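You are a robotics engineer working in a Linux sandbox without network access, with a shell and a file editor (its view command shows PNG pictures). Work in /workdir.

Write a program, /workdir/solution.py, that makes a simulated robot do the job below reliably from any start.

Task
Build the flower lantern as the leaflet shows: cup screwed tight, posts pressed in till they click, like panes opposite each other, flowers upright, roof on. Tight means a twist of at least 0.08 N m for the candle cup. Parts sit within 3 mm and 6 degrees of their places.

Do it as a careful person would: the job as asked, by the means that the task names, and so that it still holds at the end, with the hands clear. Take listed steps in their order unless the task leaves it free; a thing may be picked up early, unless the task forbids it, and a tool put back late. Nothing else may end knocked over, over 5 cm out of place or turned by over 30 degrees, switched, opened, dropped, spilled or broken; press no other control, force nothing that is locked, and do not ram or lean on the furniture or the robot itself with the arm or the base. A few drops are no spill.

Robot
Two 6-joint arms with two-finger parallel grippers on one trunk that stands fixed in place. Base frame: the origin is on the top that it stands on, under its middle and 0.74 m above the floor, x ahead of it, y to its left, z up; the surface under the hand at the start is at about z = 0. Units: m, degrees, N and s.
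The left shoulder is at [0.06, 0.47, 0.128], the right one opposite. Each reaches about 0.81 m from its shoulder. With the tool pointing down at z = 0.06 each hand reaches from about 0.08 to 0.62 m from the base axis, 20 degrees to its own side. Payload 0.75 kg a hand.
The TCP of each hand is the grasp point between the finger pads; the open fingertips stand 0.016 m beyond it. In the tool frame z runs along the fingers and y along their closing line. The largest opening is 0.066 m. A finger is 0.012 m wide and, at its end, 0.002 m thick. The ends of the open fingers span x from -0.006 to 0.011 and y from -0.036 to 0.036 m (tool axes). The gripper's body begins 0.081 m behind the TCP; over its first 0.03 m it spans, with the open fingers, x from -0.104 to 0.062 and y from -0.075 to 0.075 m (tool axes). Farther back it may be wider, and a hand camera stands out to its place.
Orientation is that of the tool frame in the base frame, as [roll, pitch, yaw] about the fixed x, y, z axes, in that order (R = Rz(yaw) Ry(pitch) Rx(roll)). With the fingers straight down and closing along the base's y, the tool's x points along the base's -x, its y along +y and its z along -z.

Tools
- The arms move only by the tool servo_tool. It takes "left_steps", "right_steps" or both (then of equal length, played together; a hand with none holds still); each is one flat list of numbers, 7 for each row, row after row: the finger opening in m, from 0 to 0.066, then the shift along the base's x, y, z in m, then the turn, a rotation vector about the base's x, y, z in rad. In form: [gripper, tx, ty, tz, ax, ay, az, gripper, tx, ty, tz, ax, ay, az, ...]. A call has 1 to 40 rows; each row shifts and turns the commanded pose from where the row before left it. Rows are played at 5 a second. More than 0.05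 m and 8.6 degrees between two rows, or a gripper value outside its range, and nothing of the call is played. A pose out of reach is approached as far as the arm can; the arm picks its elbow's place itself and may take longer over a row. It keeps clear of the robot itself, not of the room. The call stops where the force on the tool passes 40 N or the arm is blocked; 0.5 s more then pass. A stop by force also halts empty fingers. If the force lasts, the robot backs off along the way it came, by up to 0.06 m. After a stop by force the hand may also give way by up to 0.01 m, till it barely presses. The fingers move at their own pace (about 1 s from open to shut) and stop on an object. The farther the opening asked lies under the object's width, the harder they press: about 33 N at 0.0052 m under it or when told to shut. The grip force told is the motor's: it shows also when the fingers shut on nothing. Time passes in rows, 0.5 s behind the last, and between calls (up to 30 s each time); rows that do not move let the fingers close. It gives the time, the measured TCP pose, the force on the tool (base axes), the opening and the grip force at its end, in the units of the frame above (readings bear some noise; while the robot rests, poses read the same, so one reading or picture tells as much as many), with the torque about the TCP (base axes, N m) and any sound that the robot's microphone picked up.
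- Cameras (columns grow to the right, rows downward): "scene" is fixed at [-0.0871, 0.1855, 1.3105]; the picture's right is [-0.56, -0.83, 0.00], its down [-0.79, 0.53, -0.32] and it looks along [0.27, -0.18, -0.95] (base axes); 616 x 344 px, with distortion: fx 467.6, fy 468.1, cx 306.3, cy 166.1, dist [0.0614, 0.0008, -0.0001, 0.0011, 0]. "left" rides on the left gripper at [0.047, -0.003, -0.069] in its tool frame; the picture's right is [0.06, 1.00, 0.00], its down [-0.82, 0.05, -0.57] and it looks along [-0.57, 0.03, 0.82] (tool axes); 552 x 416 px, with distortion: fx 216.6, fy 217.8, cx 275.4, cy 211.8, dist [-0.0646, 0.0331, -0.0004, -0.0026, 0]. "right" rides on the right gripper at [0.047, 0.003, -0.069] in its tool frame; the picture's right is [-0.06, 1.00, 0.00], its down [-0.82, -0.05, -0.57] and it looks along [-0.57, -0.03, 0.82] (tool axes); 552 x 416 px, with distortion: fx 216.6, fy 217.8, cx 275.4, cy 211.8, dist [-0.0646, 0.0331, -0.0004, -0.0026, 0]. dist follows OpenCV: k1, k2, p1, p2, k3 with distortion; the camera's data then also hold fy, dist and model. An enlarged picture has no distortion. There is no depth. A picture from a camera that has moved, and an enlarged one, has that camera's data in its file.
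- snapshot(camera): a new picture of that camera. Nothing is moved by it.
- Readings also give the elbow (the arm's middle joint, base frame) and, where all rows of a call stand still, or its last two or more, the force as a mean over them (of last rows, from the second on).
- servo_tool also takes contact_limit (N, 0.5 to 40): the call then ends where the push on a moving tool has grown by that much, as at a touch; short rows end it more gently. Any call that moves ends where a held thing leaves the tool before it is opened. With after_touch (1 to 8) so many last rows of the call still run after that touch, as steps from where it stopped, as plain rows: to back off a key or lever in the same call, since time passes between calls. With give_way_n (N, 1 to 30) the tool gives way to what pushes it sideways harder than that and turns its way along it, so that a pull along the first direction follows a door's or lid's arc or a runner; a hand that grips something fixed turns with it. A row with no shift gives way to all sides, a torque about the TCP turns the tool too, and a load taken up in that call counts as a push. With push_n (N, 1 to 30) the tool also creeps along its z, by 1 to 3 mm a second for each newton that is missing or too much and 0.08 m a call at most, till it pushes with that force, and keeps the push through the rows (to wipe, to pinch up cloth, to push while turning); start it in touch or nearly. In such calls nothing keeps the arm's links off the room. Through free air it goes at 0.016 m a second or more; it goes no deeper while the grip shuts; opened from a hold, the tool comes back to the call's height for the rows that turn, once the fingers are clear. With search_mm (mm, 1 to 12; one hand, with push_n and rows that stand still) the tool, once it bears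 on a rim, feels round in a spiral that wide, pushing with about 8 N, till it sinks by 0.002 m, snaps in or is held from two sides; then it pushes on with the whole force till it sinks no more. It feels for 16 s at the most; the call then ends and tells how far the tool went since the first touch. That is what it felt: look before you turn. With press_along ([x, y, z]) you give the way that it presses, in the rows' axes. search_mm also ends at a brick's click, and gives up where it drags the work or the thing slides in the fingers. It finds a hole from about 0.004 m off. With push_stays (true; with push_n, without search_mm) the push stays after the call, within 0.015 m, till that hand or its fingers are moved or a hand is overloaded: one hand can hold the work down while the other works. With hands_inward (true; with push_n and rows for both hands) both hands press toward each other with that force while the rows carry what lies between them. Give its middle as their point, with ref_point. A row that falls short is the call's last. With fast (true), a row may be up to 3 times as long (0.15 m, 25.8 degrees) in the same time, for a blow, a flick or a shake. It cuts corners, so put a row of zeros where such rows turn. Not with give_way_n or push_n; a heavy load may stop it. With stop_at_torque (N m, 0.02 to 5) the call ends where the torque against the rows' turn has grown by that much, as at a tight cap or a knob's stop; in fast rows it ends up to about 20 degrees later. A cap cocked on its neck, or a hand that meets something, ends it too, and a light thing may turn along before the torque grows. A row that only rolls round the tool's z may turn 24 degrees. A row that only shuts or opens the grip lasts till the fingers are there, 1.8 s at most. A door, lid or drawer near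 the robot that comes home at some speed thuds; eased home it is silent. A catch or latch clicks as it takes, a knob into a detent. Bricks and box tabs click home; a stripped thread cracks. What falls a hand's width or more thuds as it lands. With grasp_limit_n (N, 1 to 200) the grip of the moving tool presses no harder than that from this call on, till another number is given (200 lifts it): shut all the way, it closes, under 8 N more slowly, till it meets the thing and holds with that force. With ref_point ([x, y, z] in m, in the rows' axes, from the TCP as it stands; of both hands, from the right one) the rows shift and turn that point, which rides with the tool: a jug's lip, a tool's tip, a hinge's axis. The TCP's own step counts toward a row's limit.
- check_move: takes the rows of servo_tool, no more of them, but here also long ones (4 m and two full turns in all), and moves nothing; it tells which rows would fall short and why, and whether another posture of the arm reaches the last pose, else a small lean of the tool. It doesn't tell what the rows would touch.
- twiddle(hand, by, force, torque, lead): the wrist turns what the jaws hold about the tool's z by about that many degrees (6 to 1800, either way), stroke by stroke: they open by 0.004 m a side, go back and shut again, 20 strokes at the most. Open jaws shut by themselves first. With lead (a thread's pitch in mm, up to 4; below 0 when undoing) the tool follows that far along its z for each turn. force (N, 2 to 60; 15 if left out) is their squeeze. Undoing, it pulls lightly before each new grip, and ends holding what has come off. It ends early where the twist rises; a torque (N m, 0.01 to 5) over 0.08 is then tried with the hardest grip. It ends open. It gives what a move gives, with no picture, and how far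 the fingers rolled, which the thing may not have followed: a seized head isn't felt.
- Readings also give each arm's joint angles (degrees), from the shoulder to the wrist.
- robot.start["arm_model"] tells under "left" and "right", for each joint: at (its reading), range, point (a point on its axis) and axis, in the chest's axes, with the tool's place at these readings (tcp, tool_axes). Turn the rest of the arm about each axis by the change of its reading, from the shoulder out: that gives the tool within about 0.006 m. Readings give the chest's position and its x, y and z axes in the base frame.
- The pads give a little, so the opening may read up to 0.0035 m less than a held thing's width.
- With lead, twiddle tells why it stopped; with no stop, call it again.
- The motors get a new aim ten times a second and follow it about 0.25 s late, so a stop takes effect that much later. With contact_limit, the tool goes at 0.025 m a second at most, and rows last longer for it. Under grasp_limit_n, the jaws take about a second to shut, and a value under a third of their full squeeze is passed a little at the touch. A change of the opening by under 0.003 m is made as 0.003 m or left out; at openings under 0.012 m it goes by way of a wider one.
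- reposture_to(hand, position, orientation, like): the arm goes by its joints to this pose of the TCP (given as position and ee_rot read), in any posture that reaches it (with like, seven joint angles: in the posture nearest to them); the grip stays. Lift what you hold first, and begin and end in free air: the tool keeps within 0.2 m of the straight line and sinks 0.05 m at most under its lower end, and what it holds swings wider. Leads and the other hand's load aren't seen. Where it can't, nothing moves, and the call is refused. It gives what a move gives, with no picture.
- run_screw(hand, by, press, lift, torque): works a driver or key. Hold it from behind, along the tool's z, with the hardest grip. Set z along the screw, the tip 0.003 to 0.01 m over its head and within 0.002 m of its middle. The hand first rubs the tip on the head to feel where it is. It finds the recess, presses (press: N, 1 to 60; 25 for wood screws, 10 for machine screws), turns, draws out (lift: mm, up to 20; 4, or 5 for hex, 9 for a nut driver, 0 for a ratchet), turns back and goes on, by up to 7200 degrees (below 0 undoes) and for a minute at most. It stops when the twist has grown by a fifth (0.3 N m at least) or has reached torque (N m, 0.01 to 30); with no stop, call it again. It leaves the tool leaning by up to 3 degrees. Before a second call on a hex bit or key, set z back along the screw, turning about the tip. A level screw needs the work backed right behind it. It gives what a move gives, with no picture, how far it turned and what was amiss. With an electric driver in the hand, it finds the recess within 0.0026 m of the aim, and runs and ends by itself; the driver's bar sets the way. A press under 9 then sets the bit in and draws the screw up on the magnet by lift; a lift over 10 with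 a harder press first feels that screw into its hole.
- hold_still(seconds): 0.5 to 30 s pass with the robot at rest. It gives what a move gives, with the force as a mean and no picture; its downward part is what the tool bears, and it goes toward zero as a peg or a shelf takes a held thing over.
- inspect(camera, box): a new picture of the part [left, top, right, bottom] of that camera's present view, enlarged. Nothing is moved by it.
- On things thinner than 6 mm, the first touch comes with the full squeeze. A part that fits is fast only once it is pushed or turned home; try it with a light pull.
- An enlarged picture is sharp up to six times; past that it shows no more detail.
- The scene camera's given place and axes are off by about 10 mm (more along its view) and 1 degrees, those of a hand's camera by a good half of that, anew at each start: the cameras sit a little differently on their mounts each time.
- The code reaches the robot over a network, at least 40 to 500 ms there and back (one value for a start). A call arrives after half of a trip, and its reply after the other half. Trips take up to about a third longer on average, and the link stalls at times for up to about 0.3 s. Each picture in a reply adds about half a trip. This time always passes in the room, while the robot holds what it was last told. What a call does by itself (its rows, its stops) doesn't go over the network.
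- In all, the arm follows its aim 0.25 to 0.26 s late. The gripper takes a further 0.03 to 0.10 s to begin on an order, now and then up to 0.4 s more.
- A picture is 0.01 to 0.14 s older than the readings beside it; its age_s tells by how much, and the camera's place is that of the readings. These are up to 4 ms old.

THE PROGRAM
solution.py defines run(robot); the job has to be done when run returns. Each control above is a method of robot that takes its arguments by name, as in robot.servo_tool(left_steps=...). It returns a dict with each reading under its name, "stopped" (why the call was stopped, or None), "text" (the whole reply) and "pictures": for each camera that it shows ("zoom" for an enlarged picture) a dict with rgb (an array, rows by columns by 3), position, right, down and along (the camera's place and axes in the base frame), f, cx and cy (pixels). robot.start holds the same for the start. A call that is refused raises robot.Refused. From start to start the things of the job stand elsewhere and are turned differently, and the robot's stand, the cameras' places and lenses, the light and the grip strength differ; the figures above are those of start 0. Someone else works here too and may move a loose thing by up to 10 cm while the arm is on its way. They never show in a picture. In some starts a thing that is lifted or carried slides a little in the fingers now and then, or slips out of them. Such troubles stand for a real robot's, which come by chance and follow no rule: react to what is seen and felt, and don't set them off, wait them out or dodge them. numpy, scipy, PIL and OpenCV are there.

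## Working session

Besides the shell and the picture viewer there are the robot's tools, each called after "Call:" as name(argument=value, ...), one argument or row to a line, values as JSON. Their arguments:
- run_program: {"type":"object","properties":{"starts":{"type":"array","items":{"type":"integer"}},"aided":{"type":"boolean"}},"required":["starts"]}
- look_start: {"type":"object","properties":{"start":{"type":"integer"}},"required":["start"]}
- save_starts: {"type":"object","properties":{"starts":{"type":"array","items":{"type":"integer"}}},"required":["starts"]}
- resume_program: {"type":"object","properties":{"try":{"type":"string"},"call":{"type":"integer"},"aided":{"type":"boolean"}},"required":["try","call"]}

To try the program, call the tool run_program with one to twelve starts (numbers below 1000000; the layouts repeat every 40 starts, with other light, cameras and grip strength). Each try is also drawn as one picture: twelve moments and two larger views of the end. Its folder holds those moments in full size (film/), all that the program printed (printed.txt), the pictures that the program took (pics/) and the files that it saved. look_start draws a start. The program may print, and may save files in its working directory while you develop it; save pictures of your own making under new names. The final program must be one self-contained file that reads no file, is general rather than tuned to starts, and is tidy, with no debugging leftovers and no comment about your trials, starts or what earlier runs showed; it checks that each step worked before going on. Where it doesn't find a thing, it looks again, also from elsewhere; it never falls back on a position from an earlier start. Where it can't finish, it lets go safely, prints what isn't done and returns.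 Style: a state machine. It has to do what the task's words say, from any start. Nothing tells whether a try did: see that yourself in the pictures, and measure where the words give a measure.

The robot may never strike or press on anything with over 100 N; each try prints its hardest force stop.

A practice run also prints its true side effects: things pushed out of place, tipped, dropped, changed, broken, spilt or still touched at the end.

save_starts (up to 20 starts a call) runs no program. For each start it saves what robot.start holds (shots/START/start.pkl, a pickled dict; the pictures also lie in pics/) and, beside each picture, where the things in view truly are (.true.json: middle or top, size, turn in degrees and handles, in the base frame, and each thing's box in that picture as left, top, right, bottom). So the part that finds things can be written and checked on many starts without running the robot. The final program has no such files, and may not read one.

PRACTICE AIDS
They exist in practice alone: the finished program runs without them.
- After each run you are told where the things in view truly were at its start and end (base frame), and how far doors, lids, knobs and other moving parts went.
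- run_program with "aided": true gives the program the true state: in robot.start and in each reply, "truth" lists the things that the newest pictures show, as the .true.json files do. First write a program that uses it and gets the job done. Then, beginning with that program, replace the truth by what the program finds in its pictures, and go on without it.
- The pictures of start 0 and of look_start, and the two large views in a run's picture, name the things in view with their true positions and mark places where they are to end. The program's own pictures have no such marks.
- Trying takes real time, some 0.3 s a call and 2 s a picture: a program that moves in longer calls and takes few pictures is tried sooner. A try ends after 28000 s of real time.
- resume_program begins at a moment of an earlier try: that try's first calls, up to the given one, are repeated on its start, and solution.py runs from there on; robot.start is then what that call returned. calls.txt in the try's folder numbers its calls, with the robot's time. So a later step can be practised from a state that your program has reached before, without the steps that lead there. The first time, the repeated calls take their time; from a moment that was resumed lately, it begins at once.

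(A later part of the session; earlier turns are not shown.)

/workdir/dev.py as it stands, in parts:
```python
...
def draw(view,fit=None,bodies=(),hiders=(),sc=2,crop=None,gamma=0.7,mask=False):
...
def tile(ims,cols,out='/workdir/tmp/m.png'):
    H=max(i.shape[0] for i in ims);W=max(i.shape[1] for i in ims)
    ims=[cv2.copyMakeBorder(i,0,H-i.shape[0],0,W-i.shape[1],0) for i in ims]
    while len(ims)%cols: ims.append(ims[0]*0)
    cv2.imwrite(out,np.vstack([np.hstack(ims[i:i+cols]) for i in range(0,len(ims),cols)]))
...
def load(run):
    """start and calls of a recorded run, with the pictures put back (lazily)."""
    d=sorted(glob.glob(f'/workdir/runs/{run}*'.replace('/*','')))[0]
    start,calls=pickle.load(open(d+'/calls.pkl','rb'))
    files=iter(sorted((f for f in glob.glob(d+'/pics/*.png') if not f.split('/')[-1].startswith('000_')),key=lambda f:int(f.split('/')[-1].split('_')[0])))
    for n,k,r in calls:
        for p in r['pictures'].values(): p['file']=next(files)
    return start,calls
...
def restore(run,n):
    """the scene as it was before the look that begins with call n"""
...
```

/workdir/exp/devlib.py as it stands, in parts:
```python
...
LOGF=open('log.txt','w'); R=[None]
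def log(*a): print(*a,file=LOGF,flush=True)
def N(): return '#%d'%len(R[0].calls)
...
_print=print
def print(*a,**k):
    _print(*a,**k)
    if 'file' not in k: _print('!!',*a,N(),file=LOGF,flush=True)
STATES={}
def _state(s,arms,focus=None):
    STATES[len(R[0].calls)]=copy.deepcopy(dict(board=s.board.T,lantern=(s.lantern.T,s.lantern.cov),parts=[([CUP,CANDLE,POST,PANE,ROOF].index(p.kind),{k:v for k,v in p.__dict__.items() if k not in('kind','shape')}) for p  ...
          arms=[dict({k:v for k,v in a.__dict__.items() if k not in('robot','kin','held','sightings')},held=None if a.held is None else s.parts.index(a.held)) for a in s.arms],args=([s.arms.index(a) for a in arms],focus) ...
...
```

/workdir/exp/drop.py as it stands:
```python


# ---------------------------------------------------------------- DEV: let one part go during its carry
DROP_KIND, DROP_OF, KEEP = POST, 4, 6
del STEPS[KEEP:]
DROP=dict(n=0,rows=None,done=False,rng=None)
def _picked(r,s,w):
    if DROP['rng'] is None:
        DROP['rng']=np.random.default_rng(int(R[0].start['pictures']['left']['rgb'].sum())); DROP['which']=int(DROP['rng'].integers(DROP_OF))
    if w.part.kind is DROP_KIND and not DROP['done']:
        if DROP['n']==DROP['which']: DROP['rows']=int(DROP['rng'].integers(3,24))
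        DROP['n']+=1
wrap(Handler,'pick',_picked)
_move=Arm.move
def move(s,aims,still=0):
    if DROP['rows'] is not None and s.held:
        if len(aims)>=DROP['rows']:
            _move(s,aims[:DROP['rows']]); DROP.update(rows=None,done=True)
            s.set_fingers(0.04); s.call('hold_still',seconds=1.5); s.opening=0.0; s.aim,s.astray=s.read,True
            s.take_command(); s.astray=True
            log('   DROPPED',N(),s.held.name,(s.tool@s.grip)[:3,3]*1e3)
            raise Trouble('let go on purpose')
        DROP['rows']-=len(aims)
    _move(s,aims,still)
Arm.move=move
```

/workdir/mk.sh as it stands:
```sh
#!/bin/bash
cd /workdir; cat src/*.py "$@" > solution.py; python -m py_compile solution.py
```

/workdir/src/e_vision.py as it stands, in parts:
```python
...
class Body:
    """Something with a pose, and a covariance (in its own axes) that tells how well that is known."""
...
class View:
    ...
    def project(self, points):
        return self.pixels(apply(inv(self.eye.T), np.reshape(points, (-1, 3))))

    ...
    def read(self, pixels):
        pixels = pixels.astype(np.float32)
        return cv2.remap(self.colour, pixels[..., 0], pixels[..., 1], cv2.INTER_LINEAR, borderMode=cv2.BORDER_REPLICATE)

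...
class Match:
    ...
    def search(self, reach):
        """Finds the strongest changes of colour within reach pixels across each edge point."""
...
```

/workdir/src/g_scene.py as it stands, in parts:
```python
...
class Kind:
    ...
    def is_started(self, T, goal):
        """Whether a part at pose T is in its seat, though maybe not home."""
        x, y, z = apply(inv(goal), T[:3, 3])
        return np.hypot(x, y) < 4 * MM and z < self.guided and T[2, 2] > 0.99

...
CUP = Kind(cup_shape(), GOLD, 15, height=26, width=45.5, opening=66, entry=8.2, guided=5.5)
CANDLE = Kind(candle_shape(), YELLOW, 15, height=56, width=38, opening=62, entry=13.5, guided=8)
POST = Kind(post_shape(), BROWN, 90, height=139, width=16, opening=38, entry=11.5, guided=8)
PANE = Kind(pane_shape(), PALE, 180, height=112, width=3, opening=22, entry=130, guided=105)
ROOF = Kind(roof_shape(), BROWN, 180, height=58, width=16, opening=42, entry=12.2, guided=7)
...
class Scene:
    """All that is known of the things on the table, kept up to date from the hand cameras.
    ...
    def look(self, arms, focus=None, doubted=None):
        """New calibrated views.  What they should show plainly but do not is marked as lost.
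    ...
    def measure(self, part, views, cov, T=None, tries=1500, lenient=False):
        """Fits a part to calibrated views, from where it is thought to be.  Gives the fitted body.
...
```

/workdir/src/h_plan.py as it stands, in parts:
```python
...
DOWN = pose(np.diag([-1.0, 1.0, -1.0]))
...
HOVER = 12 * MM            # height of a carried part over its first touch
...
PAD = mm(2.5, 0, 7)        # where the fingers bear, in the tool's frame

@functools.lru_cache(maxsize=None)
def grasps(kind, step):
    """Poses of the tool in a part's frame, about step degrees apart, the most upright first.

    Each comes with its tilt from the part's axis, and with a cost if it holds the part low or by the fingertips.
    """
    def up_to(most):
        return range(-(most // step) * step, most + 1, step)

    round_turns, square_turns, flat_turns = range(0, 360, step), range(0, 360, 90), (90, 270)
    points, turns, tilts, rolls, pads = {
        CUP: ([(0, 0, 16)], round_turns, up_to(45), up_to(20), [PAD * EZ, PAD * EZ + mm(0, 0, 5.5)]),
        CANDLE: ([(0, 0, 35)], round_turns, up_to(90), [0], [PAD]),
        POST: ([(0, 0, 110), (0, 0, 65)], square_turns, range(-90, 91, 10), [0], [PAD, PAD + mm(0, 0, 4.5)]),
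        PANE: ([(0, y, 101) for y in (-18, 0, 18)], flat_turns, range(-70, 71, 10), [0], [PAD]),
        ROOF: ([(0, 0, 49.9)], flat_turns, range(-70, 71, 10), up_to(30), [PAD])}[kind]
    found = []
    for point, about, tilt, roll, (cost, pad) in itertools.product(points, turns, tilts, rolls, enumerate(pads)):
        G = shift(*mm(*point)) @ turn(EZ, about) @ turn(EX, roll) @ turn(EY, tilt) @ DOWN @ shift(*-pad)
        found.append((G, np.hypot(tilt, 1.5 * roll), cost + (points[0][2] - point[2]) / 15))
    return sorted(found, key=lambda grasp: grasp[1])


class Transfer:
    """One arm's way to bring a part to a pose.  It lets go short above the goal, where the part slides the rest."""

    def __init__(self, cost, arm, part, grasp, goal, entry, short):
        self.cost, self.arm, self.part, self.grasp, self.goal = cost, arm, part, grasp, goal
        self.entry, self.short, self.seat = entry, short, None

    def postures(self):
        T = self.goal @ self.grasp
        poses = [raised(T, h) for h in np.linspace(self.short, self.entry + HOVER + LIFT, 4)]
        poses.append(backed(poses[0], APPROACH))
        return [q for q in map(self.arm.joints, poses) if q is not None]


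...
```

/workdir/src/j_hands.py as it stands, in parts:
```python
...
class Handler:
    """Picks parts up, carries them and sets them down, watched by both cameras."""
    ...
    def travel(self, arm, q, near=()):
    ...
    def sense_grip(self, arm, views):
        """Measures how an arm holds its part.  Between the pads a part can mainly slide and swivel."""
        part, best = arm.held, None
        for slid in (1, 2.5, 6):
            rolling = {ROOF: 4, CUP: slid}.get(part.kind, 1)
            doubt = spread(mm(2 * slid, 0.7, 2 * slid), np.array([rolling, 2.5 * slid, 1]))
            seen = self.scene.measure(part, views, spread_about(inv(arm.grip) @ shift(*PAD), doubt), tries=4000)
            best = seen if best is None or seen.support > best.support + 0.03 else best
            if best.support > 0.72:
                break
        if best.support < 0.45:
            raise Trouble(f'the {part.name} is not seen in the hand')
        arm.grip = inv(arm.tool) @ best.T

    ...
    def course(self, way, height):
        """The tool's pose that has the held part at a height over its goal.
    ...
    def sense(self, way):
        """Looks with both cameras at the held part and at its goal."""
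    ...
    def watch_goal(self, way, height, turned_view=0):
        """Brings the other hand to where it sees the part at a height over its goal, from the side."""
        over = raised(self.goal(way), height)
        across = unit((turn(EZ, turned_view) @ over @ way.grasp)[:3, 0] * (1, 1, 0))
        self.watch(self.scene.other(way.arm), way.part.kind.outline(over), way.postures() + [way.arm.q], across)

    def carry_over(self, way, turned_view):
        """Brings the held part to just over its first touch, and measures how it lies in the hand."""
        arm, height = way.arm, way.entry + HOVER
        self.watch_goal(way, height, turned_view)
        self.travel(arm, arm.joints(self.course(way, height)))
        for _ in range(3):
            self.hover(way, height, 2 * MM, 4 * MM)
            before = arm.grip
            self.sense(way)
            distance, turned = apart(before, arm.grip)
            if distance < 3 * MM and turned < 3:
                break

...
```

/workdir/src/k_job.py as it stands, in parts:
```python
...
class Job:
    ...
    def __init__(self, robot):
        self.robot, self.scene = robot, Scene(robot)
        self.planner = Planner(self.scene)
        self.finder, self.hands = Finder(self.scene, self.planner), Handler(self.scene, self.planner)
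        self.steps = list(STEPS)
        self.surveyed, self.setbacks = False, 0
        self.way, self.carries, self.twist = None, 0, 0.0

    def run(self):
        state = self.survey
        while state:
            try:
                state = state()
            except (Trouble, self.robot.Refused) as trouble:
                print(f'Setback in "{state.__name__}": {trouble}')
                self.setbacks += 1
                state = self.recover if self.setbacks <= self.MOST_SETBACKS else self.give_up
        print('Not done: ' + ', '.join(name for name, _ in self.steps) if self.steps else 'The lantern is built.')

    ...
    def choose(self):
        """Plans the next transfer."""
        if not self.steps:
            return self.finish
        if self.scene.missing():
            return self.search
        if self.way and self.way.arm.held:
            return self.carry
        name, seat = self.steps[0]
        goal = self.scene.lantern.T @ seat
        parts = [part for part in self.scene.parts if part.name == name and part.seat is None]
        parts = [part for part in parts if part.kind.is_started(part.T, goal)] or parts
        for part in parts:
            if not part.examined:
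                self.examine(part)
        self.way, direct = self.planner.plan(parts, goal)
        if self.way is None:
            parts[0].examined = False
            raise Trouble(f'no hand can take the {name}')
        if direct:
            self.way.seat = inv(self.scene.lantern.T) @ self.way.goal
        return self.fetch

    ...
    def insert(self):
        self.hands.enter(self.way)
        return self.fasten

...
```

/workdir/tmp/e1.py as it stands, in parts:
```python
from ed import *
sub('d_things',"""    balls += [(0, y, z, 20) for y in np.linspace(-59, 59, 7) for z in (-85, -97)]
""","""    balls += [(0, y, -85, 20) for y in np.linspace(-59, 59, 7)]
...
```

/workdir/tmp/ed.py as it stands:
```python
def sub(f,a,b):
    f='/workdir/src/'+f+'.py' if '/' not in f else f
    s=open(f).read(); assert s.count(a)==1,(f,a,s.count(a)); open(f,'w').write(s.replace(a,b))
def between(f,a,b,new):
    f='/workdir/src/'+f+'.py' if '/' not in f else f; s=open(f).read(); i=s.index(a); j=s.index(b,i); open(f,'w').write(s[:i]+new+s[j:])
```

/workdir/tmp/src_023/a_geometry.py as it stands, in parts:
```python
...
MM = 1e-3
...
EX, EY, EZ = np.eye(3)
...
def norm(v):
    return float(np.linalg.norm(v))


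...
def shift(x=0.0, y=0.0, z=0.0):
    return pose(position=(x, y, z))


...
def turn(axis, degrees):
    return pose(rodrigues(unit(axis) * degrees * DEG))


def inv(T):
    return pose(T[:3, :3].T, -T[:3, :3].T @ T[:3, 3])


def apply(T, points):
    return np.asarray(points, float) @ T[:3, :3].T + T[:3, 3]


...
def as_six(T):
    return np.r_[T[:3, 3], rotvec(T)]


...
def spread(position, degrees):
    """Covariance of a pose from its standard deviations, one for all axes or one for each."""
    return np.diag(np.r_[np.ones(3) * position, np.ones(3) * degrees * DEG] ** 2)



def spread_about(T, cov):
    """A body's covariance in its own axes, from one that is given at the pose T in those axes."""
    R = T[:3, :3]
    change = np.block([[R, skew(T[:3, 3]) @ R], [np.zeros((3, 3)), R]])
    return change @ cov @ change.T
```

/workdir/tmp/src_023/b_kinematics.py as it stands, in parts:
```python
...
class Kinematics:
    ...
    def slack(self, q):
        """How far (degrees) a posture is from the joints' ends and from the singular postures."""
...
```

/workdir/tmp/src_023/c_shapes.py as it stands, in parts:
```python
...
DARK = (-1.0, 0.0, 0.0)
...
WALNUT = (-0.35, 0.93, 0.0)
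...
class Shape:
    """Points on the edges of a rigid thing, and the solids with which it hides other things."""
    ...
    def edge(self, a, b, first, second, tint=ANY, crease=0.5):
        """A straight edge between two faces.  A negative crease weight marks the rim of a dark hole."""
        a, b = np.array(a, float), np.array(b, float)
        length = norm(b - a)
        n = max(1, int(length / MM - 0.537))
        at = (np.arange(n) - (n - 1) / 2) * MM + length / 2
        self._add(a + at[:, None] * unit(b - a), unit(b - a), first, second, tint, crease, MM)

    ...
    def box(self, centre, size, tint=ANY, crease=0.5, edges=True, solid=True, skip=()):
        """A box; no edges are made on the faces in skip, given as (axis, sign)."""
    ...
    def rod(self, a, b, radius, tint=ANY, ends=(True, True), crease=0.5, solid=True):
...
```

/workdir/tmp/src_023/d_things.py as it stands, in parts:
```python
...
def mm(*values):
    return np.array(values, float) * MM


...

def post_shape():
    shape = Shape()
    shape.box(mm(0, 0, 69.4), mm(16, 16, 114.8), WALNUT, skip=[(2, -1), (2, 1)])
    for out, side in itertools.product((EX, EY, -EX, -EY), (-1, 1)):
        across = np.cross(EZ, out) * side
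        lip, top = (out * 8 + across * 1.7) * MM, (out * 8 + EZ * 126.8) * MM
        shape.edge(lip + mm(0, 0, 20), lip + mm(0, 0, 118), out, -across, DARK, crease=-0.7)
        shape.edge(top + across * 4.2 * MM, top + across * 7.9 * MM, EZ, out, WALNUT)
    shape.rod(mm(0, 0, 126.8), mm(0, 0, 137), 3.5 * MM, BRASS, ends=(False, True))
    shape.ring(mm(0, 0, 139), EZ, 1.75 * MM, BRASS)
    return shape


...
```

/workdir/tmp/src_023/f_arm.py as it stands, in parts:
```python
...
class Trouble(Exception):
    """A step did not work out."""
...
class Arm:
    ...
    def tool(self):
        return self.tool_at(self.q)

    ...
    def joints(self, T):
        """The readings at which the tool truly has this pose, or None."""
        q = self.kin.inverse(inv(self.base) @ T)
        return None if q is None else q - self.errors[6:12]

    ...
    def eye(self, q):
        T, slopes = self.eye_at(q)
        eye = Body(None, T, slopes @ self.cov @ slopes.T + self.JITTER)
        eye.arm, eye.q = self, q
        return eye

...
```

View /workdir/tmp/m.png

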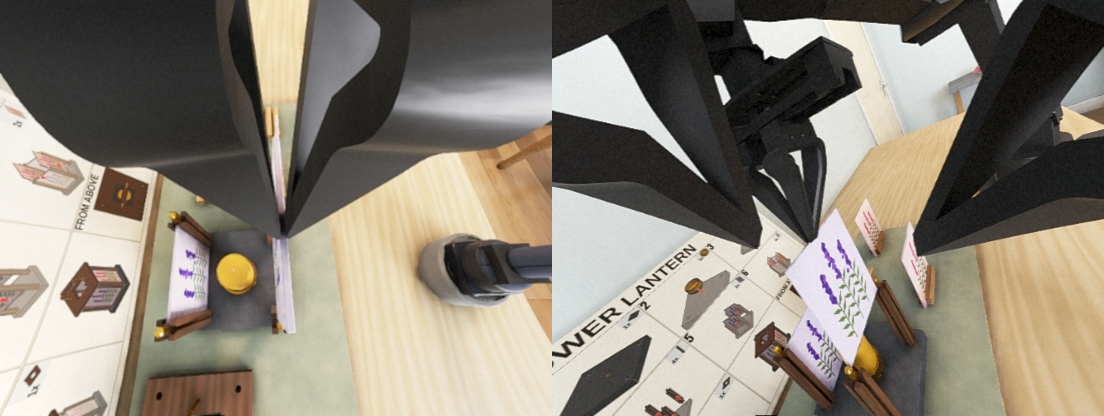

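```bash
cd /workdir/tmp && cat > e27.py <<'EOF'
from ed import *
between('h_plan','@functools.lru_cache(maxsize=None)\ndef grasps','class Transfer','''@functools.lru_cache(maxsize=None)
def grasps(kind, step):
    """Poses of the tool in a part's frame, about step degrees apart, the most upright first.

    Each comes with its tilt from the part's axis, and with a cost if its hold is shallow or far down.
    """
    def up_to(most):
        return range(-(most // step) * step, most + 1, step)

    round_turns, square_turns, flat_turns = range(0, 360, step), range(0, 360, 90), (90, 270)
    heights, sides, turns, tilts, rolls, pads = {
        CUP: ({16: 0}, [0], round_turns, up_to(45), up_to(20), [PAD * EZ, PAD * EZ + mm(0, 0, 5.5)]),
        CANDLE: ({35: 0}, [0], round_turns, up_to(90), [0], [PAD]),
        POST: ({98: 0, 110: 0.4, 65: 3}, [0], square_turns, range(-90, 91, 10), [0], [PAD, PAD + mm(0, 0, 4.5)]),
        PANE: ({88: 0, 101: 0.6}, [-18, 0, 18], flat_turns, range(-70, 71, 10), [0], [PAD]),
        ROOF: ({49.9: 0}, [0], flat_turns, range(-70, 71, 10), up_to(30), [PAD])}[kind]
    found = []
    for z, y, about, tilt, roll, (tips, pad) in itertools.product(heights, sides, turns, tilts, rolls, enumerate(pads)):
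        G = shift(*mm(0, y, z)) @ turn(EZ, about) @ turn(EX, roll) @ turn(EY, tilt) @ DOWN @ shift(*-pad)
        found.append((G, np.hypot(tilt, 1.5 * roll), heights[z] + tips))
    return sorted(found, key=lambda grasp: grasp[1])


''')
sub('j_hands','''        """Brings the held part to just over its first touch, and measures how it lies in the hand."""
        arm, height = way.arm, way.entry + HOVER
        self.watch_goal(way, height, turned_view)
        self.travel(arm, arm.joints(self.course(way, height)))
''','''        """Brings the held part to just over its first touch, and measures how it lies in the hand.

        The first look is from higher up, as the part may have slid down in the fingers on the way.
        """
        arm, height = way.arm, way.entry + HOVER
        self.watch_goal(way, height, turned_view)
        stops = [arm.joints(self.course(way, height + extra)) for extra in mm(20, 10, 0)]
        self.travel(arm, next((q for q in stops if arm.kin.slack(q) > 4), stops[-1]))
        self.sense(way)
''')
sub('j_hands','if best.support > 0.72:','if best.support > (0.85 if part.kind in (POST, PANE) else 0.72):')
sub('k_job','''        parts = [part for part in parts if part.kind.is_started(part.T, goal)] or parts
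''','''        parts = ([part for part in parts if part.kind.is_started(part.T, goal)]
                 or [part for part in parts if not part.stored] or parts)
''')
EOF
python e27.py; cat > grip.py <<'EOF'
import sys; sys.path.insert(0,'/workdir')
from dev import *
import re
for d in sorted(glob.glob('/workdir/runs/023_start*')):
    run=d.split('/')[-1]; S=pickle.load(open(d+'/states.pkl','rb')); st=None; seen=set()
    for l in open(d+'/log.txt'):
        if l.startswith('> '): st=l.split()[1]
        if l.startswith('== fetch'): st='fetch'
        m=re.match(r'   measure (post|.* pane) #(\d+) (\[.*\]) sup (\S+)',l)
        if m and st in('carry','insert') and m[2] not in seen:
            seen.add(m[2])
            if 0.72<float(m[4])<0.85:
                sc,(arms,focus)=restore(run,max(k for k in S if k<int(m[2]))+1); sc.board.name='b'
                views=sc.look([sc.arms[a] for a in arms],focus); a=sc.arms[arms[0]]; g=a.grip
                Handler(sc,None).sense_grip(a,views); v=(as_six(inv(g)@a.grip)*[1e3,1e3,1e3,57.3,57.3,57.3]).round(1)
                if np.abs(v-eval(m[3])).max()>0.6: print(run,m[1],m[2],m[3],m[4],v)
                else: print('.',end='')
EOF
OMP_NUM_THREADS=1 timeout 500 python grip.py
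```

```text
......023_start18 post 377 [2.0, -3.6, 0.4, -2.5, -1.3, 0.3] 0.83 [ 2.1 -3.9 -7.7 -2.5 -1.3  0.9]
023_start18 post 386 [0.4, -0.6, 0.7, -0.1, -0.1, 1.0] 0.83 [ 0.4 -0.6 -7.1 -0.1 -0.1  1. ]
023_start18 post 401 [-1.5, -1.3, 0.4, -0.7, 0.8, -0.2] 0.81 [-1.7 -1.4 -7.9 -0.7  0.9 -0.2]
..................023_start7 post 429 [0.2, -0.3, 0.2, -0.4, -0.1, 0.5] 0.82 [ 0.2 -0.4 -9.1 -0.4 -0.1  0.6]
023_start7 post 442 [-0.5, 2.3, -0.1, 1.5, 0.3, 0.1] 0.82 [-0.6  2.6 -9.2  1.5  0.3  0.1]
..
```

```bash
cd /workdir && cat tmp/plan1.py
```

```text
import sys,time; sys.path.insert(0,'/workdir')
from dev import *
class R: pass
Arm.take_command=lambda s:None
def world(s):
    r=R(); r.start=pickle.load(open(f'/workdir/shots/{s}/start.pkl','rb')); T={}
    for f in glob.glob(f'/workdir/shots/{s}/pics/*.true.json'):
        for t in json.load(open(f))['things']: T[t['name']]=t
    sc=Scene(r); b=T.get('lantern plinth') or T['flower lantern work board']
    W=shift(*b['centre'][:2])@turn(EZ,b['yaw']+90)
    sc.board=Body(board_shape(),W); sc.lantern=Body(plinth_shape(),W,spread(MM,1))
    sc.parts=[Part(POST,'post',W@shift(*p,BOARD_TOP)) for p in RACK_PLACES]+[Part(PANE,n+' pane',W@shift(*p,BOARD_TOP)) for p,n in zip(STAND_PLACES,('lavender','heather','heather','lavender'))]
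    for n,k,name in(('candle cup',CUP,'cup'),('beeswax candle',CANDLE,'candle'),('lantern roof',ROOF,'roof')):
        if n not in T: continue
        t=T[n]; c=t['centre']
        if k is CANDLE and t['tilt']>45: P=shift(*c)@turn(EZ,b['yaw']+90+(180 if FLIP else 0))@turn(EY,90)@shift(z=-0.032)
        elif k is CUP and t['tilt']>15:
            rel=apply(inv(W),c); out=180 if abs(rel[0])-.14>abs(rel[1])-.34 else 90
            P=shift(*c)@turn(EZ,b['yaw']+90+out)@turn(EY,t['tilt'])@shift(z=-0.013)
        else: P=shift(c[0],c[1],t['foot_top_z'][0])@turn(EZ,t['yaw']+90)
        sc.parts.append(Part(k,name,P)); sc.parts[-1].store=None
    L=T.get('flower lantern leaflet',{'centre':[0.632,0.1,0]})['centre']
    sc.leaflets=[leaflet_body(L[0]+0.02,-1,1),leaflet_body(L[0]-0.105,L[1]-.235,L[1]+.222),leaflet_body(L[0]-0.105,max(L[1]+0.44,W[1,3]+.44),1)]
    return sc,W
FLIP=0
if __name__=='__main__':
  for s in map(int,sys.argv[2:]):
    FLIP=s%2
    sc,W=world(s); pl=Planner(sc); out=[]; t0=time.time()
    for name,seat in STEPS[:int(sys.argv[1])]:
        ps=[p for p in sc.parts if p.name==name and p.seat is None]
        if not ps: out.append('?'); continue
        txt=''
        for leg in range(4):
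            way,direct=pl.plan(ps,W@seat)
            if way is None: txt+='NONE'+str((apply(inv(W),ps[0].T[:3,3])*1e3).round()); sc.set_seat(ps[0],seat); break
            txt+=f"{way.arm.hand[0]}{angle(way.grasp[:3,2],-EZ):.0f}"+(f"^{way.short/MM:.0f}" if way.short else '')+(f"({way.cost:.0f})" if way.cost>4 else '')
            way.part.T=way.goal
            if direct: sc.set_seat(way.part,seat); break
            txt+='>'
        out.append(txt)
    print(s,W[:2,3].round(2),round(heading(W[:3,0])),' '.join(out),round(time.time()-t0),flush=True)
```

```bash
cd /workdir && awk '/#3(6[0-9]|7[0-9]|8[0-9]|9[0-9]) |#4[0-4][0-9] /' runs/023_start18/log.txt | grep -v calib | cut -c1-260 | head -40; echo; awk '/#4[2-7][0-9] /' runs/023_start7/log.txt | grep -v calib | cut -c1-260 | head -22
```

```text
   picked #361 gap 15.1 grip 32.4
> carry #363 t 709.9
   hover #371 True 2.5,-0.4,19.5|5 1.7,0.5,19.7|5 (5)
   measure post #377 [2.0, -3.6, 0.4, -2.5, -1.3, 0.3] sup 0.83 n 530
   hover #380 True -3.7,-1.3,22.8|-3 1.1,0.2,22.5|-4 (3)
   measure post #386 [0.4, -0.6, 0.7, -0.1, -0.1, 1.0] sup 0.83 n 547
> insert #386 t 742.0
   hover #388 True 1.5,0.5,24.0|-4 0.8,-0.9,23.0|3 (2)
   sink #392 False 0.4,-0.1,13.0|4 0.5,0.8,9.9|7 0.8,-0.2,9.9|7 1.3,-0.9,9.7|9 (4)
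   measure post #401 [-1.5, -1.3, 0.4, -0.7, 0.8, -0.2] sup 0.81 n 550
   hover #403 True -0.0,-1.0,27.7|-5 -0.3,-0.3,23.5|-4 (2)
   sink #407 False 0.3,-1.0,21.6|4 0.0,1.4,8.4|5 0.6,0.4,8.4|7 1.1,-0.8,8.3|9 (4)
   measure post #416 [-0.8, -1.4, -5.0, -0.7, 0.5, 0.1] sup 0.89 n 563
   hover #418 True 1.4,-1.7,26.7|-4 -1.1,-0.2,26.2|-4 (2)
   sink #420 True -0.5,-0.2,9.8|3 -0.7,0.1,6.4|4 (2)
> press #420 t 769.8
    #436 servo_tool  [('heard', 'snap')]
   press #436 None -0.4,0.2,3.4|4 -0.3,-0.0,3.3|4 -0.4,-0.2,3.3|6 0.0,-0.1,3.4|2 0.4,-0.4,3.2|1 0.4,-0.1,3.9|-1 0.5,-0.7,3.2|-1 1.4,-3.1,3.0|12 1.3,-3.3,2.8|12 -0.0,-0.1,3.1|6 0.0,-0.4,3.0|14 0.0,-0.3,3.0|10 0.0,-0.2,2.9|14 0.5,-1.1,2.3|12 0.7,-1.6,2.2|14 0.2,
> check #436 t 783.9
   measure post #445 [-0.4, 1.1, -1.3, 0.3, 0.1, 0.1] sup 0.94 n 658
   measure post #445 [-0.4, 1.1, 0.4, 0.3, 0.1, 0.1] sup 0.94 n 658
   measure post #445 [0.0, 0.0, -0.0, 0.0, -0.0, 0.0] sup 0.94 n 659
RESULT post #445 [-0.0, -0.3, 0.3, -0.1, -0.1, -0.2]
== fetch #445 post left direct cost 0.4 tilt 20 short 0

   hover #423 True 1.2,-2.4,21.2|2 0.6,-1.9,21.0|1 (2)
   measure post #429 [0.2, -0.3, 0.2, -0.4, -0.1, 0.5] sup 0.82 n 761
> insert #429 t 731.2
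   hover #431 True -1.5,2.3,20.8|-3 0.1,0.4,20.2|1 (2)
   sink #433 False 0.9,-1.1,20.1|4 1.1,-3.0,20.1|8 (2)
   measure post #442 [-0.5, 2.3, -0.1, 1.5, 0.3, 0.1] sup 0.82 n 772
   hover #442 True  (0)
   sink #451 False -0.9,-2.6,20.0|7 -0.4,0.2,14.1|3 -0.3,0.8,11.9|3 -0.3,0.6,11.6|2 -0.1,0.3,11.6|2 0.6,-2.3,11.1|3 1.2,-2.7,9.9|9 0.6,-0.8,10.2|2 0.6,-0.8,10.1|9 (9)
   measure post #461 [-0.4, 0.1, -1.8, -0.1, 0.2, 0.1] sup 0.85 n 763
   hover #463 True 0.7,-1.9,25.4|-2 -0.5,1.0,21.9|-1 (2)
   sink #473 True 0.3,0.9,21.7|2 1.0,0.8,18.4|2 0.8,-1.7,18.3|7 0.5,-1.7,18.2|4 0.4,-1.0,18.3|2 -0.0,-0.2,18.3|2 -0.3,-0.1,18.3|7 -0.8,-0.5,16.4|1 -0.5,1.8,8.5|2 -0.3,-1.0,7.9|10 (10)
> press #473 t 765.2
```

```bash
cd /workdir && cat > tmp/tenon.py <<'EOF'
import sys; sys.path.insert(0,'/workdir')
from dev import *
ims=[]
for run,n in(('023_start18',377),('023_start7',429),('023_start24',None)):
    d='/workdir/runs/'+run; S=pickle.load(open(d+'/states.pkl','rb'))
    if n is None:
        import re
        L=open(d+'/log.txt').read(); L=L[L.index('post left direct'):]; L=L[L.index('> carry'):]; n=int(re.search(r'measure post #(\d+)',L)[1])
    sc,(arms,focus)=restore(run,max(k for k in S if k<n)+1); sc.board.name='b'
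    views=sc.look([sc.arms[a] for a in arms],focus); a=sc.arms[arms[0]]
    p=a.held; doubt=spread(mm(2,0.7,2),np.array([1,2.5,1])); b=sc.measure(p,views,spread_about(inv(a.grip)@shift(*PAD),doubt),tries=4000)
    v=views[-1]
    for z in(8,122):
        u=v.project(apply(b.T,mm(0,0,z)))[0]; r=26*MM*v.focal[0]/norm(v.eye.T[:3,3]-b.T[:3,3]); k=190/r
        im=cv2.copyMakeBorder(draw(v,bodies=[b],sc=k,gamma=0.6),200,200,200,200,0); x,y=(u*k+200).astype(int); ims.append(cv2.flip(im[y-170:y+170,x-170:x+170],-1))
tile(ims[::2]+ims[1::2],3)
EOF
OMP_NUM_THREADS=1 python tmp/tenon.py
```

```text
(no output)
```

View /workdir/tmp/m.png

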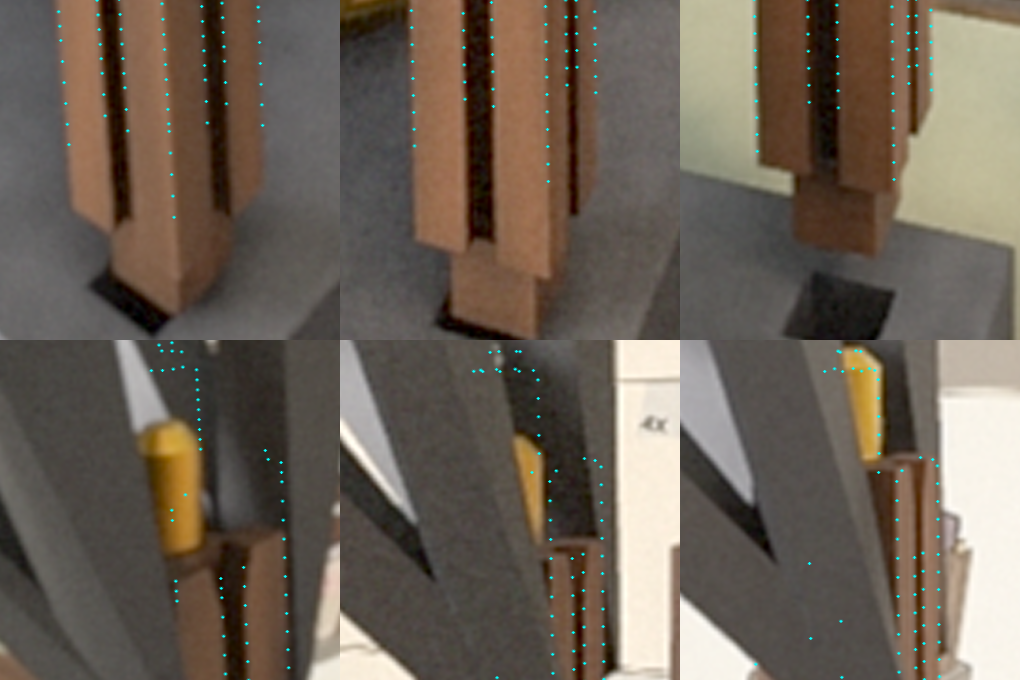

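```bash
cd /workdir/tmp && cat > e28.py <<'EOF'
from ed import *
between('d_things','def post_shape():','    shape.rod(mm(0, 0, 126.8)','''def post_shape():
    shape = Shape()
    shape.box(mm(0, 0, 6), mm(9.8, 9.8, 12), WALNUT, crease=0.2, skip=[(2, 1)])
    shape.box(mm(0, 0, 69.4), mm(16, 16, 114.8), WALNUT, skip=[(2, -1), (2, 1)])
    for out, side in itertools.product((EX, EY, -EX, -EY), (-1, 1)):
        across = np.cross(EZ, out) * side
        lip = (out * 8 + across * 1.7) * MM
        shape.edge(lip + mm(0, 0, 20), lip + mm(0, 0, 118), out, -across, DARK, crease=-0.7)
        for height, facing in ((12, -EZ), (126.8, EZ)):
            end = out * 8 + EZ * height
            shape.edge((end + across * 4.2) * MM, (end + across * 7.9) * MM, facing, out, WALNUT)
''')
EOF
python e28.py; sed -i 's/if 0.72<float(m\[4\])<0.85:/if m[1]=="post":/; s/else: print(.\..,end=..)/else: print(".",end="",flush=True)/' grip.py
OMP_NUM_THREADS=1 timeout 550 python grip.py
```

```text
............023_start18 post 316 [-1.1, -0.6, 0.4, -0.4, 0.5, 0.6] 0.79 [-0.3 -0.2  0.4 -0.2  0.1  0.7]
023_start18 post 377 [2.0, -3.6, 0.4, -2.5, -1.3, 0.3] 0.83 [ 2.1 -4.  -7.6 -2.6 -1.3  0.6]
023_start18 post 386 [0.4, -0.6, 0.7, -0.1, -0.1, 1.0] 0.83 [ 0.3 -0.6 -7.  -0.1 -0.1  1. ]
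023_start18 post 401 [-1.5, -1.3, 0.4, -0.7, 0.8, -0.2] 0.81 [-1.7 -1.4 -7.8 -0.7  0.9 -0.2]
023_start18 post 416 [-0.8, -1.4, -5.0, -0.7, 0.5, 0.1] 0.89 [-0.8 -1.4 -6.1 -0.7  0.5  0.1]
......................023_start23 post 330 [0.7, 0.1, -0.2, 0.0, -0.2, 0.1] 0.92 [-0.1 -0.1 -0.2 -0.1  0.2  0.3]
............023_start26 post 353 [0.5, 0.5, 0.1, 0.2, -0.2, -0.1] 0.89 [-0.6  0.2  0.1  0.   0.2  0.1]
023_start26 post 369 [-1.3, 6.0, 0.3, 3.2, 0.9, -0.3] 0.89 [-3.3  5.6  0.1  3.   1.7 -0.1]
023_start26 post 393 [-0.9, 3.0, 0.2, 1.6, 0.4, 0.1] 0.88 [-2.1  2.7  0.2  1.5  0.9  0.1]
023_start26 post 420 [-0.2, -0.1, 0.5, -0.0, 0.1, -0.1] 0.87 [-1.2 -0.4  0.4 -0.1  0.4 -0.1]
................023_start7 post 288 [-1.6, -2.7, -1.1, -1.1, 1.0, 1.4] 0.81 [ 2.2 -1.  -1.1 -0.5 -0.6  0.9]
.023_start7 post 325 [4.1, 3.7, 0.5, 1.8, -1.7, -0.7] 0.77 [ 1.8  2.7  0.2  1.3 -0.7 -0.6]
023_start7 post 337 [0.3, 2.2, -0.2, 1.2, -0.0, -0.1] 0.74 [-3.3  0.6 -0.3  0.4  1.5  0. ]
023_start7 post 364 [-3.8, 3.1, -0.0, 1.9, 1.5, 0.1] 0.75 [-4.4  2.8  0.4  1.7  1.8  0.1]
023_start7 post 429 [0.2, -0.3, 0.2, -0.4, -0.1, 0.5] 0.82 [ 0.2 -0.4 -9.1 -0.4 -0.1  0.5]
023_start7 post 442 [-0.5, 2.3, -0.1, 1.5, 0.3, 0.1] 0.82 [-0.6  2.6 -9.2  1.5  0.3  0.1]
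023_start7 post 461 [-0.4, 0.1, -1.8, -0.1, 0.2, 0.1] 0.85 [-0.4  0.1 -8.9 -0.1  0.2  0.1]
...
```

```bash
cd /workdir && ls shots | sort -n | tr '\n' ' '; echo; (OMP_NUM_THREADS=1 timeout 560 python tmp/plan1.py 11 0 1 2 3 4 5 6 7 8 9 10 11 > tmp/pa.txt 2>&1 &  OMP_NUM_THREADS=1 timeout 560 python tmp/plan1.py 11 12 13 14 15 16 17 18 19 20 21 22 23 > tmp/pb.txt 2>&1; wait); cat tmp/pa.txt tmp/pb.txt
```

```text
0 1 2 3 4 5 6 7 8 9 10 11 12 13 14 15 16 17 18 19 20 21 22 23 24 25 26 27 28 29 30 31 32 33 34 35 36 37 38 39 
0 [ 0.3  -0.03] -11 l0 l45 l30 l10 l10 l0 r10 r10 l30^8 r10 l20 3
1 [0.29 0.02] -5 l0 l0 l10 l0 l0 l0 r20^8 r20 l30^8 r10 l10 3
2 [ 0.34 -0.04] 8 l0>r0 l75(5) l30 l20 l10 l0 r20^8 r10 r30 r10 l20 8
3 [0.31 0.  ] 0 l0 l0 l20 l10 l0 l0 r30 r10 l30^8 r10 l10 3
4 [0.35 0.04] -2 l0 l45 l20 l0 l0 l0 r40^16 r30^8 l30^8 r30 l10 3
5 [0.31 0.  ] 0 l0 l15 l20 l10 l0 l0 r30 r10 l30^8 r10 l10 3
6 [ 0.36 -0.1 ] -4 l15>r0 l45 r50 l40 l30 l10 r10 r0 r20 r0 r25 9
7 [ 0.36 -0.05] 0 r0 l15 l40 l30 l20 l0 r20^8 r10 r30^16 r10 l25 4
8 [0.32 0.05] 9 l0 l0 l10 l0 l0 l0 l30^16 r30 l20^8 r30 l10 3
9 [ 0.32 -0.12] 0 l0>r0 r90(7)>r30 r40 l40 l30 l10 r10 r0 r10 r0 r20 17
10 [ 0.29 -0.06] 3 l15>r0 r0 l30 l20 l10 l0 r10 r0 r20 r0 l20 7
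11 [ 0.37 -0.08] 0 l0>r0 r15 l50 l30 l30 l10 r20 r10 r20^8 r10 l33 9
12 [0.36 0.05] 0 l0 l90(9)>l30 l20 l0 l0 l0 r40^16 r30^16 l30^8 r40^8 l10 10
13 [0.32 0.02] -2 l0 l15 l20 l10 l0 l0 r30^16 r20^8 l30^8 r20^8 l10 3
14 [0.37 0.07] 1 l0 l0 l10 l0 l0 l0 l30^16(4) r40^16 l20^8 r50^24 l10 3
15 [0.32 0.01] 1 l0 l0 l20 l10 l0 l0 r30 r20 l30^8 r10 l10 3
16 [ 0.31 -0.06] -4 l15>r0 l60(5)>r0 l40 l20 l10 l0 r10 r10 r30 r0 l25 12
17 [0.36 0.05] 0 l0 l15 l20 l0 l0 l0 r40^16 r30^16 l30^8 r40^8 l10 3
18 [ 0.37 -0.03] -1 l0>r0 l15 l40 l20 l20 l0 r30 r10 r40^16 r10 l25 8
19 [ 0.32 -0.06] 0 l0>r0 r15 l30 l20 l10 l0 r10 r10 r20^8 r0 l25 9
20 [0.31 0.  ] 0 l0 l0 l20 l10 l0 l0 r30 r10 l30^8 r10 l10 3
21 [0.36 0.11] 2 l25(5)>l0 l0 l0 l0 l0 l0 l30^8 r40^16 l10 r60^16(6) l0 16
22 [ 0.32 -0.05] 0 r0 l75(6)>l30 l30 l20 l10 l0 r20 r10 r30 r0 l25 10
23 [ 0.31 -0.05] 2 l0>r0 l15 l30 l20 l10 l0 r20 r10 r30 r0 l20 9
```

```bash
cd /workdir && cat > tmp/tenon2.py <<'EOF'
import sys; sys.path.insert(0,'/workdir')
from dev import *
ims=[]
for run,n in(('023_start7',288),('023_start7',337),('023_start26',369)):
    d='/workdir/runs/'+run; S=pickle.load(open(d+'/states.pkl','rb'))
    sc,(arms,focus)=restore(run,max(k for k in S if k<n)+1); sc.board.name='b'
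    views=sc.look([sc.arms[a] for a in arms],focus); a=sc.arms[arms[0]]; p=a.held; g=a.grip
    for slid in(1,2.5,6):
        doubt=spread(mm(2*slid,0.7,2*slid),np.array([1,2.5*slid,1])); b=sc.measure(p,views,spread_about(inv(a.grip)@shift(*PAD),doubt),tries=4000)
        print(run,n,slid,(as_six(inv(a.tool@g)@b.T)*[1e3,1e3,1e3,57.3,57.3,57.3]).round(1),'%.2f'%b.support,np.sqrt(np.diag(b.cov))[:3]*1e3)
    Handler(sc,None).sense_grip(a,views); b=Body(p.shape,a.tool@a.grip)
    own=[v for v in views if v.eye.arm is a][-1]
    for v,z,r in((own,50,45),(views[-1],12,30),(views[-1],100,45)):
        u=v.project(apply(b.T,mm(0,0,z)))[0]; r=r*MM*v.focal[0]/norm(v.eye.T[:3,3]-apply(b.T,mm(0,0,z))); k=170/r
        im=cv2.copyMakeBorder(draw(v,bodies=[b],sc=k,gamma=0.6),200,200,200,200,0); x,y=(u*k+200).astype(int); ims.append(cv2.flip(im[y-150:y+150,x-150:x+150],-1))
tile(ims,3)
EOF
OMP_NUM_THREADS=1 python tmp/tenon2.py
```

```text
023_start7 288 1 [ 2.2 -1.  -1.1 -0.5 -0.6  0.9] 0.79 [0.16  0.065 0.091]
023_start7 288 2.5 [ 2.2 -1.  -1.2 -0.4 -0.6  0.6] 0.79 [0.157 0.064 0.089]
023_start7 288 6 [ 4.4 -0.5 -0.6 -0.3 -2.1  1.3] 0.81 [0.209 0.069 0.09 ]
023_start7 337 1 [-3.3  0.6 -0.3  0.4  1.5  0. ] 0.77 [0.134 0.061 0.084]
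023_start7 337 2.5 [-3.4  0.6 -0.3  0.4  1.5  0.1] 0.77 [0.14  0.062 0.084]
023_start7 337 6 [-3.2  0.5 -0.5  0.4  1.   0.8] 0.77 [0.161 0.068 0.099]
023_start26 369 1 [-3.3  5.6  0.1  3.   1.7 -0.1] 0.88 [0.247 0.083 0.101]
023_start26 369 2.5 [-3.4  5.5  0.1  3.   1.7 -0.1] 0.88 [0.246 0.082 0.097]
023_start26 369 6 [-3.4  5.5  0.1  3.   1.7 -0. ] 0.88 [0.247 0.082 0.097]
```

View /workdir/tmp/m.png

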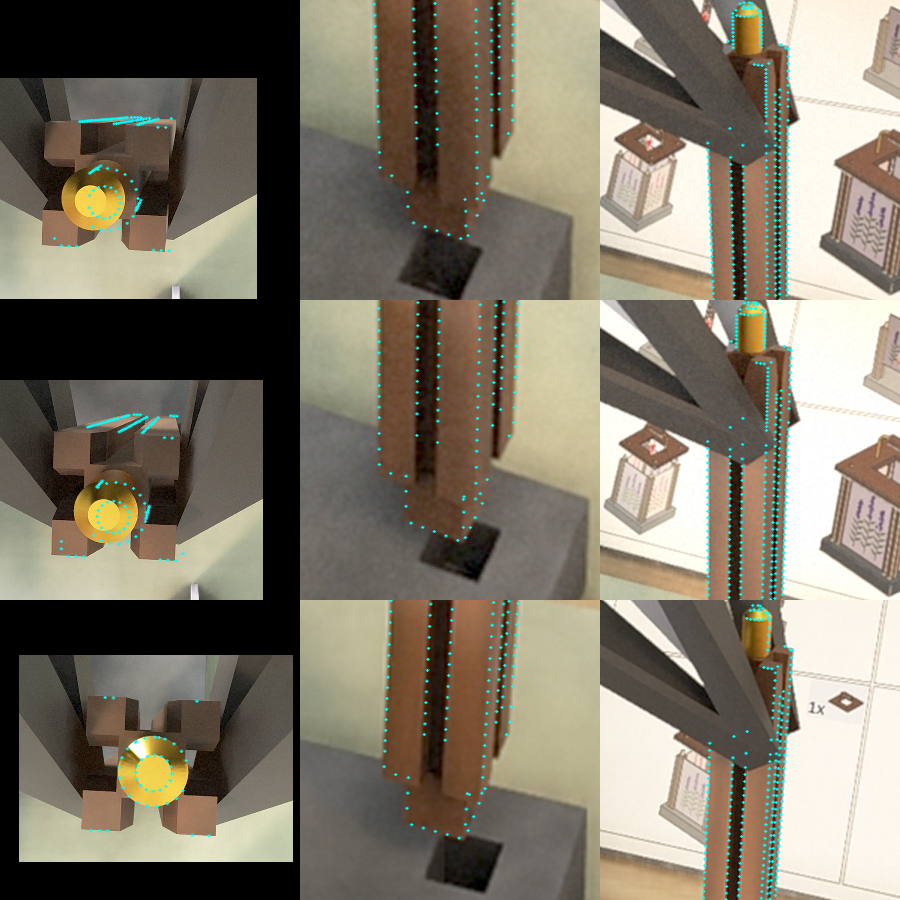

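```bash
cd /workdir/tmp && cat > e29.py <<'EOF'
from ed import *
sub('h_plan','POST: ({98: 0, 110: 0.4, 65: 3}','POST: ({102: 0, 110: 0.3, 65: 3}')
sub('h_plan','PANE: ({88: 0, 101: 0.6}','PANE: ({90: 0, 101: 0.6}')
sub('k_job','''            except (Trouble, self.robot.Refused) as trouble:
                print(f'Setback''','''            except Exception as trouble:    # refused calls and unforeseen faults are setbacks too
                print(f'Setback''')
sub('k_job','''            except (Trouble, self.robot.Refused) as trouble:
                print(f'While''','''            except Exception as trouble:
                print(f'While''')
sub('k_job','''        self.robot, self.scene = robot, Scene(robot)
''','''        self.scene = Scene(robot)
''')
sub('/workdir/exp/devlib.py','''    if 'file' not in k: _print('!!',*a,N(),file=LOGF,flush=True)
''','''    if 'file' not in k: _print('!!',*a,N(),file=LOGF,flush=True)
    import sys; e=sys.exc_info()[1]
    if e is not None and not isinstance(e,(Trouble,R[0].Refused)): log(traceback.format_exc())
''')
sub('/workdir/exp/drop.py','''            raise Trouble(''','''            s.held.T=s.tool@s.grip; s.held.lost=True; s.held=None; s.opening=0.04
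            raise Trouble(''')
EOF
python e29.py; cd /workdir; ./mk.sh exp/devlib.py exp/drop.py; rm -rf tmp/src_025; cp -r src tmp/src_025; echo ok
```

```text
ok
```

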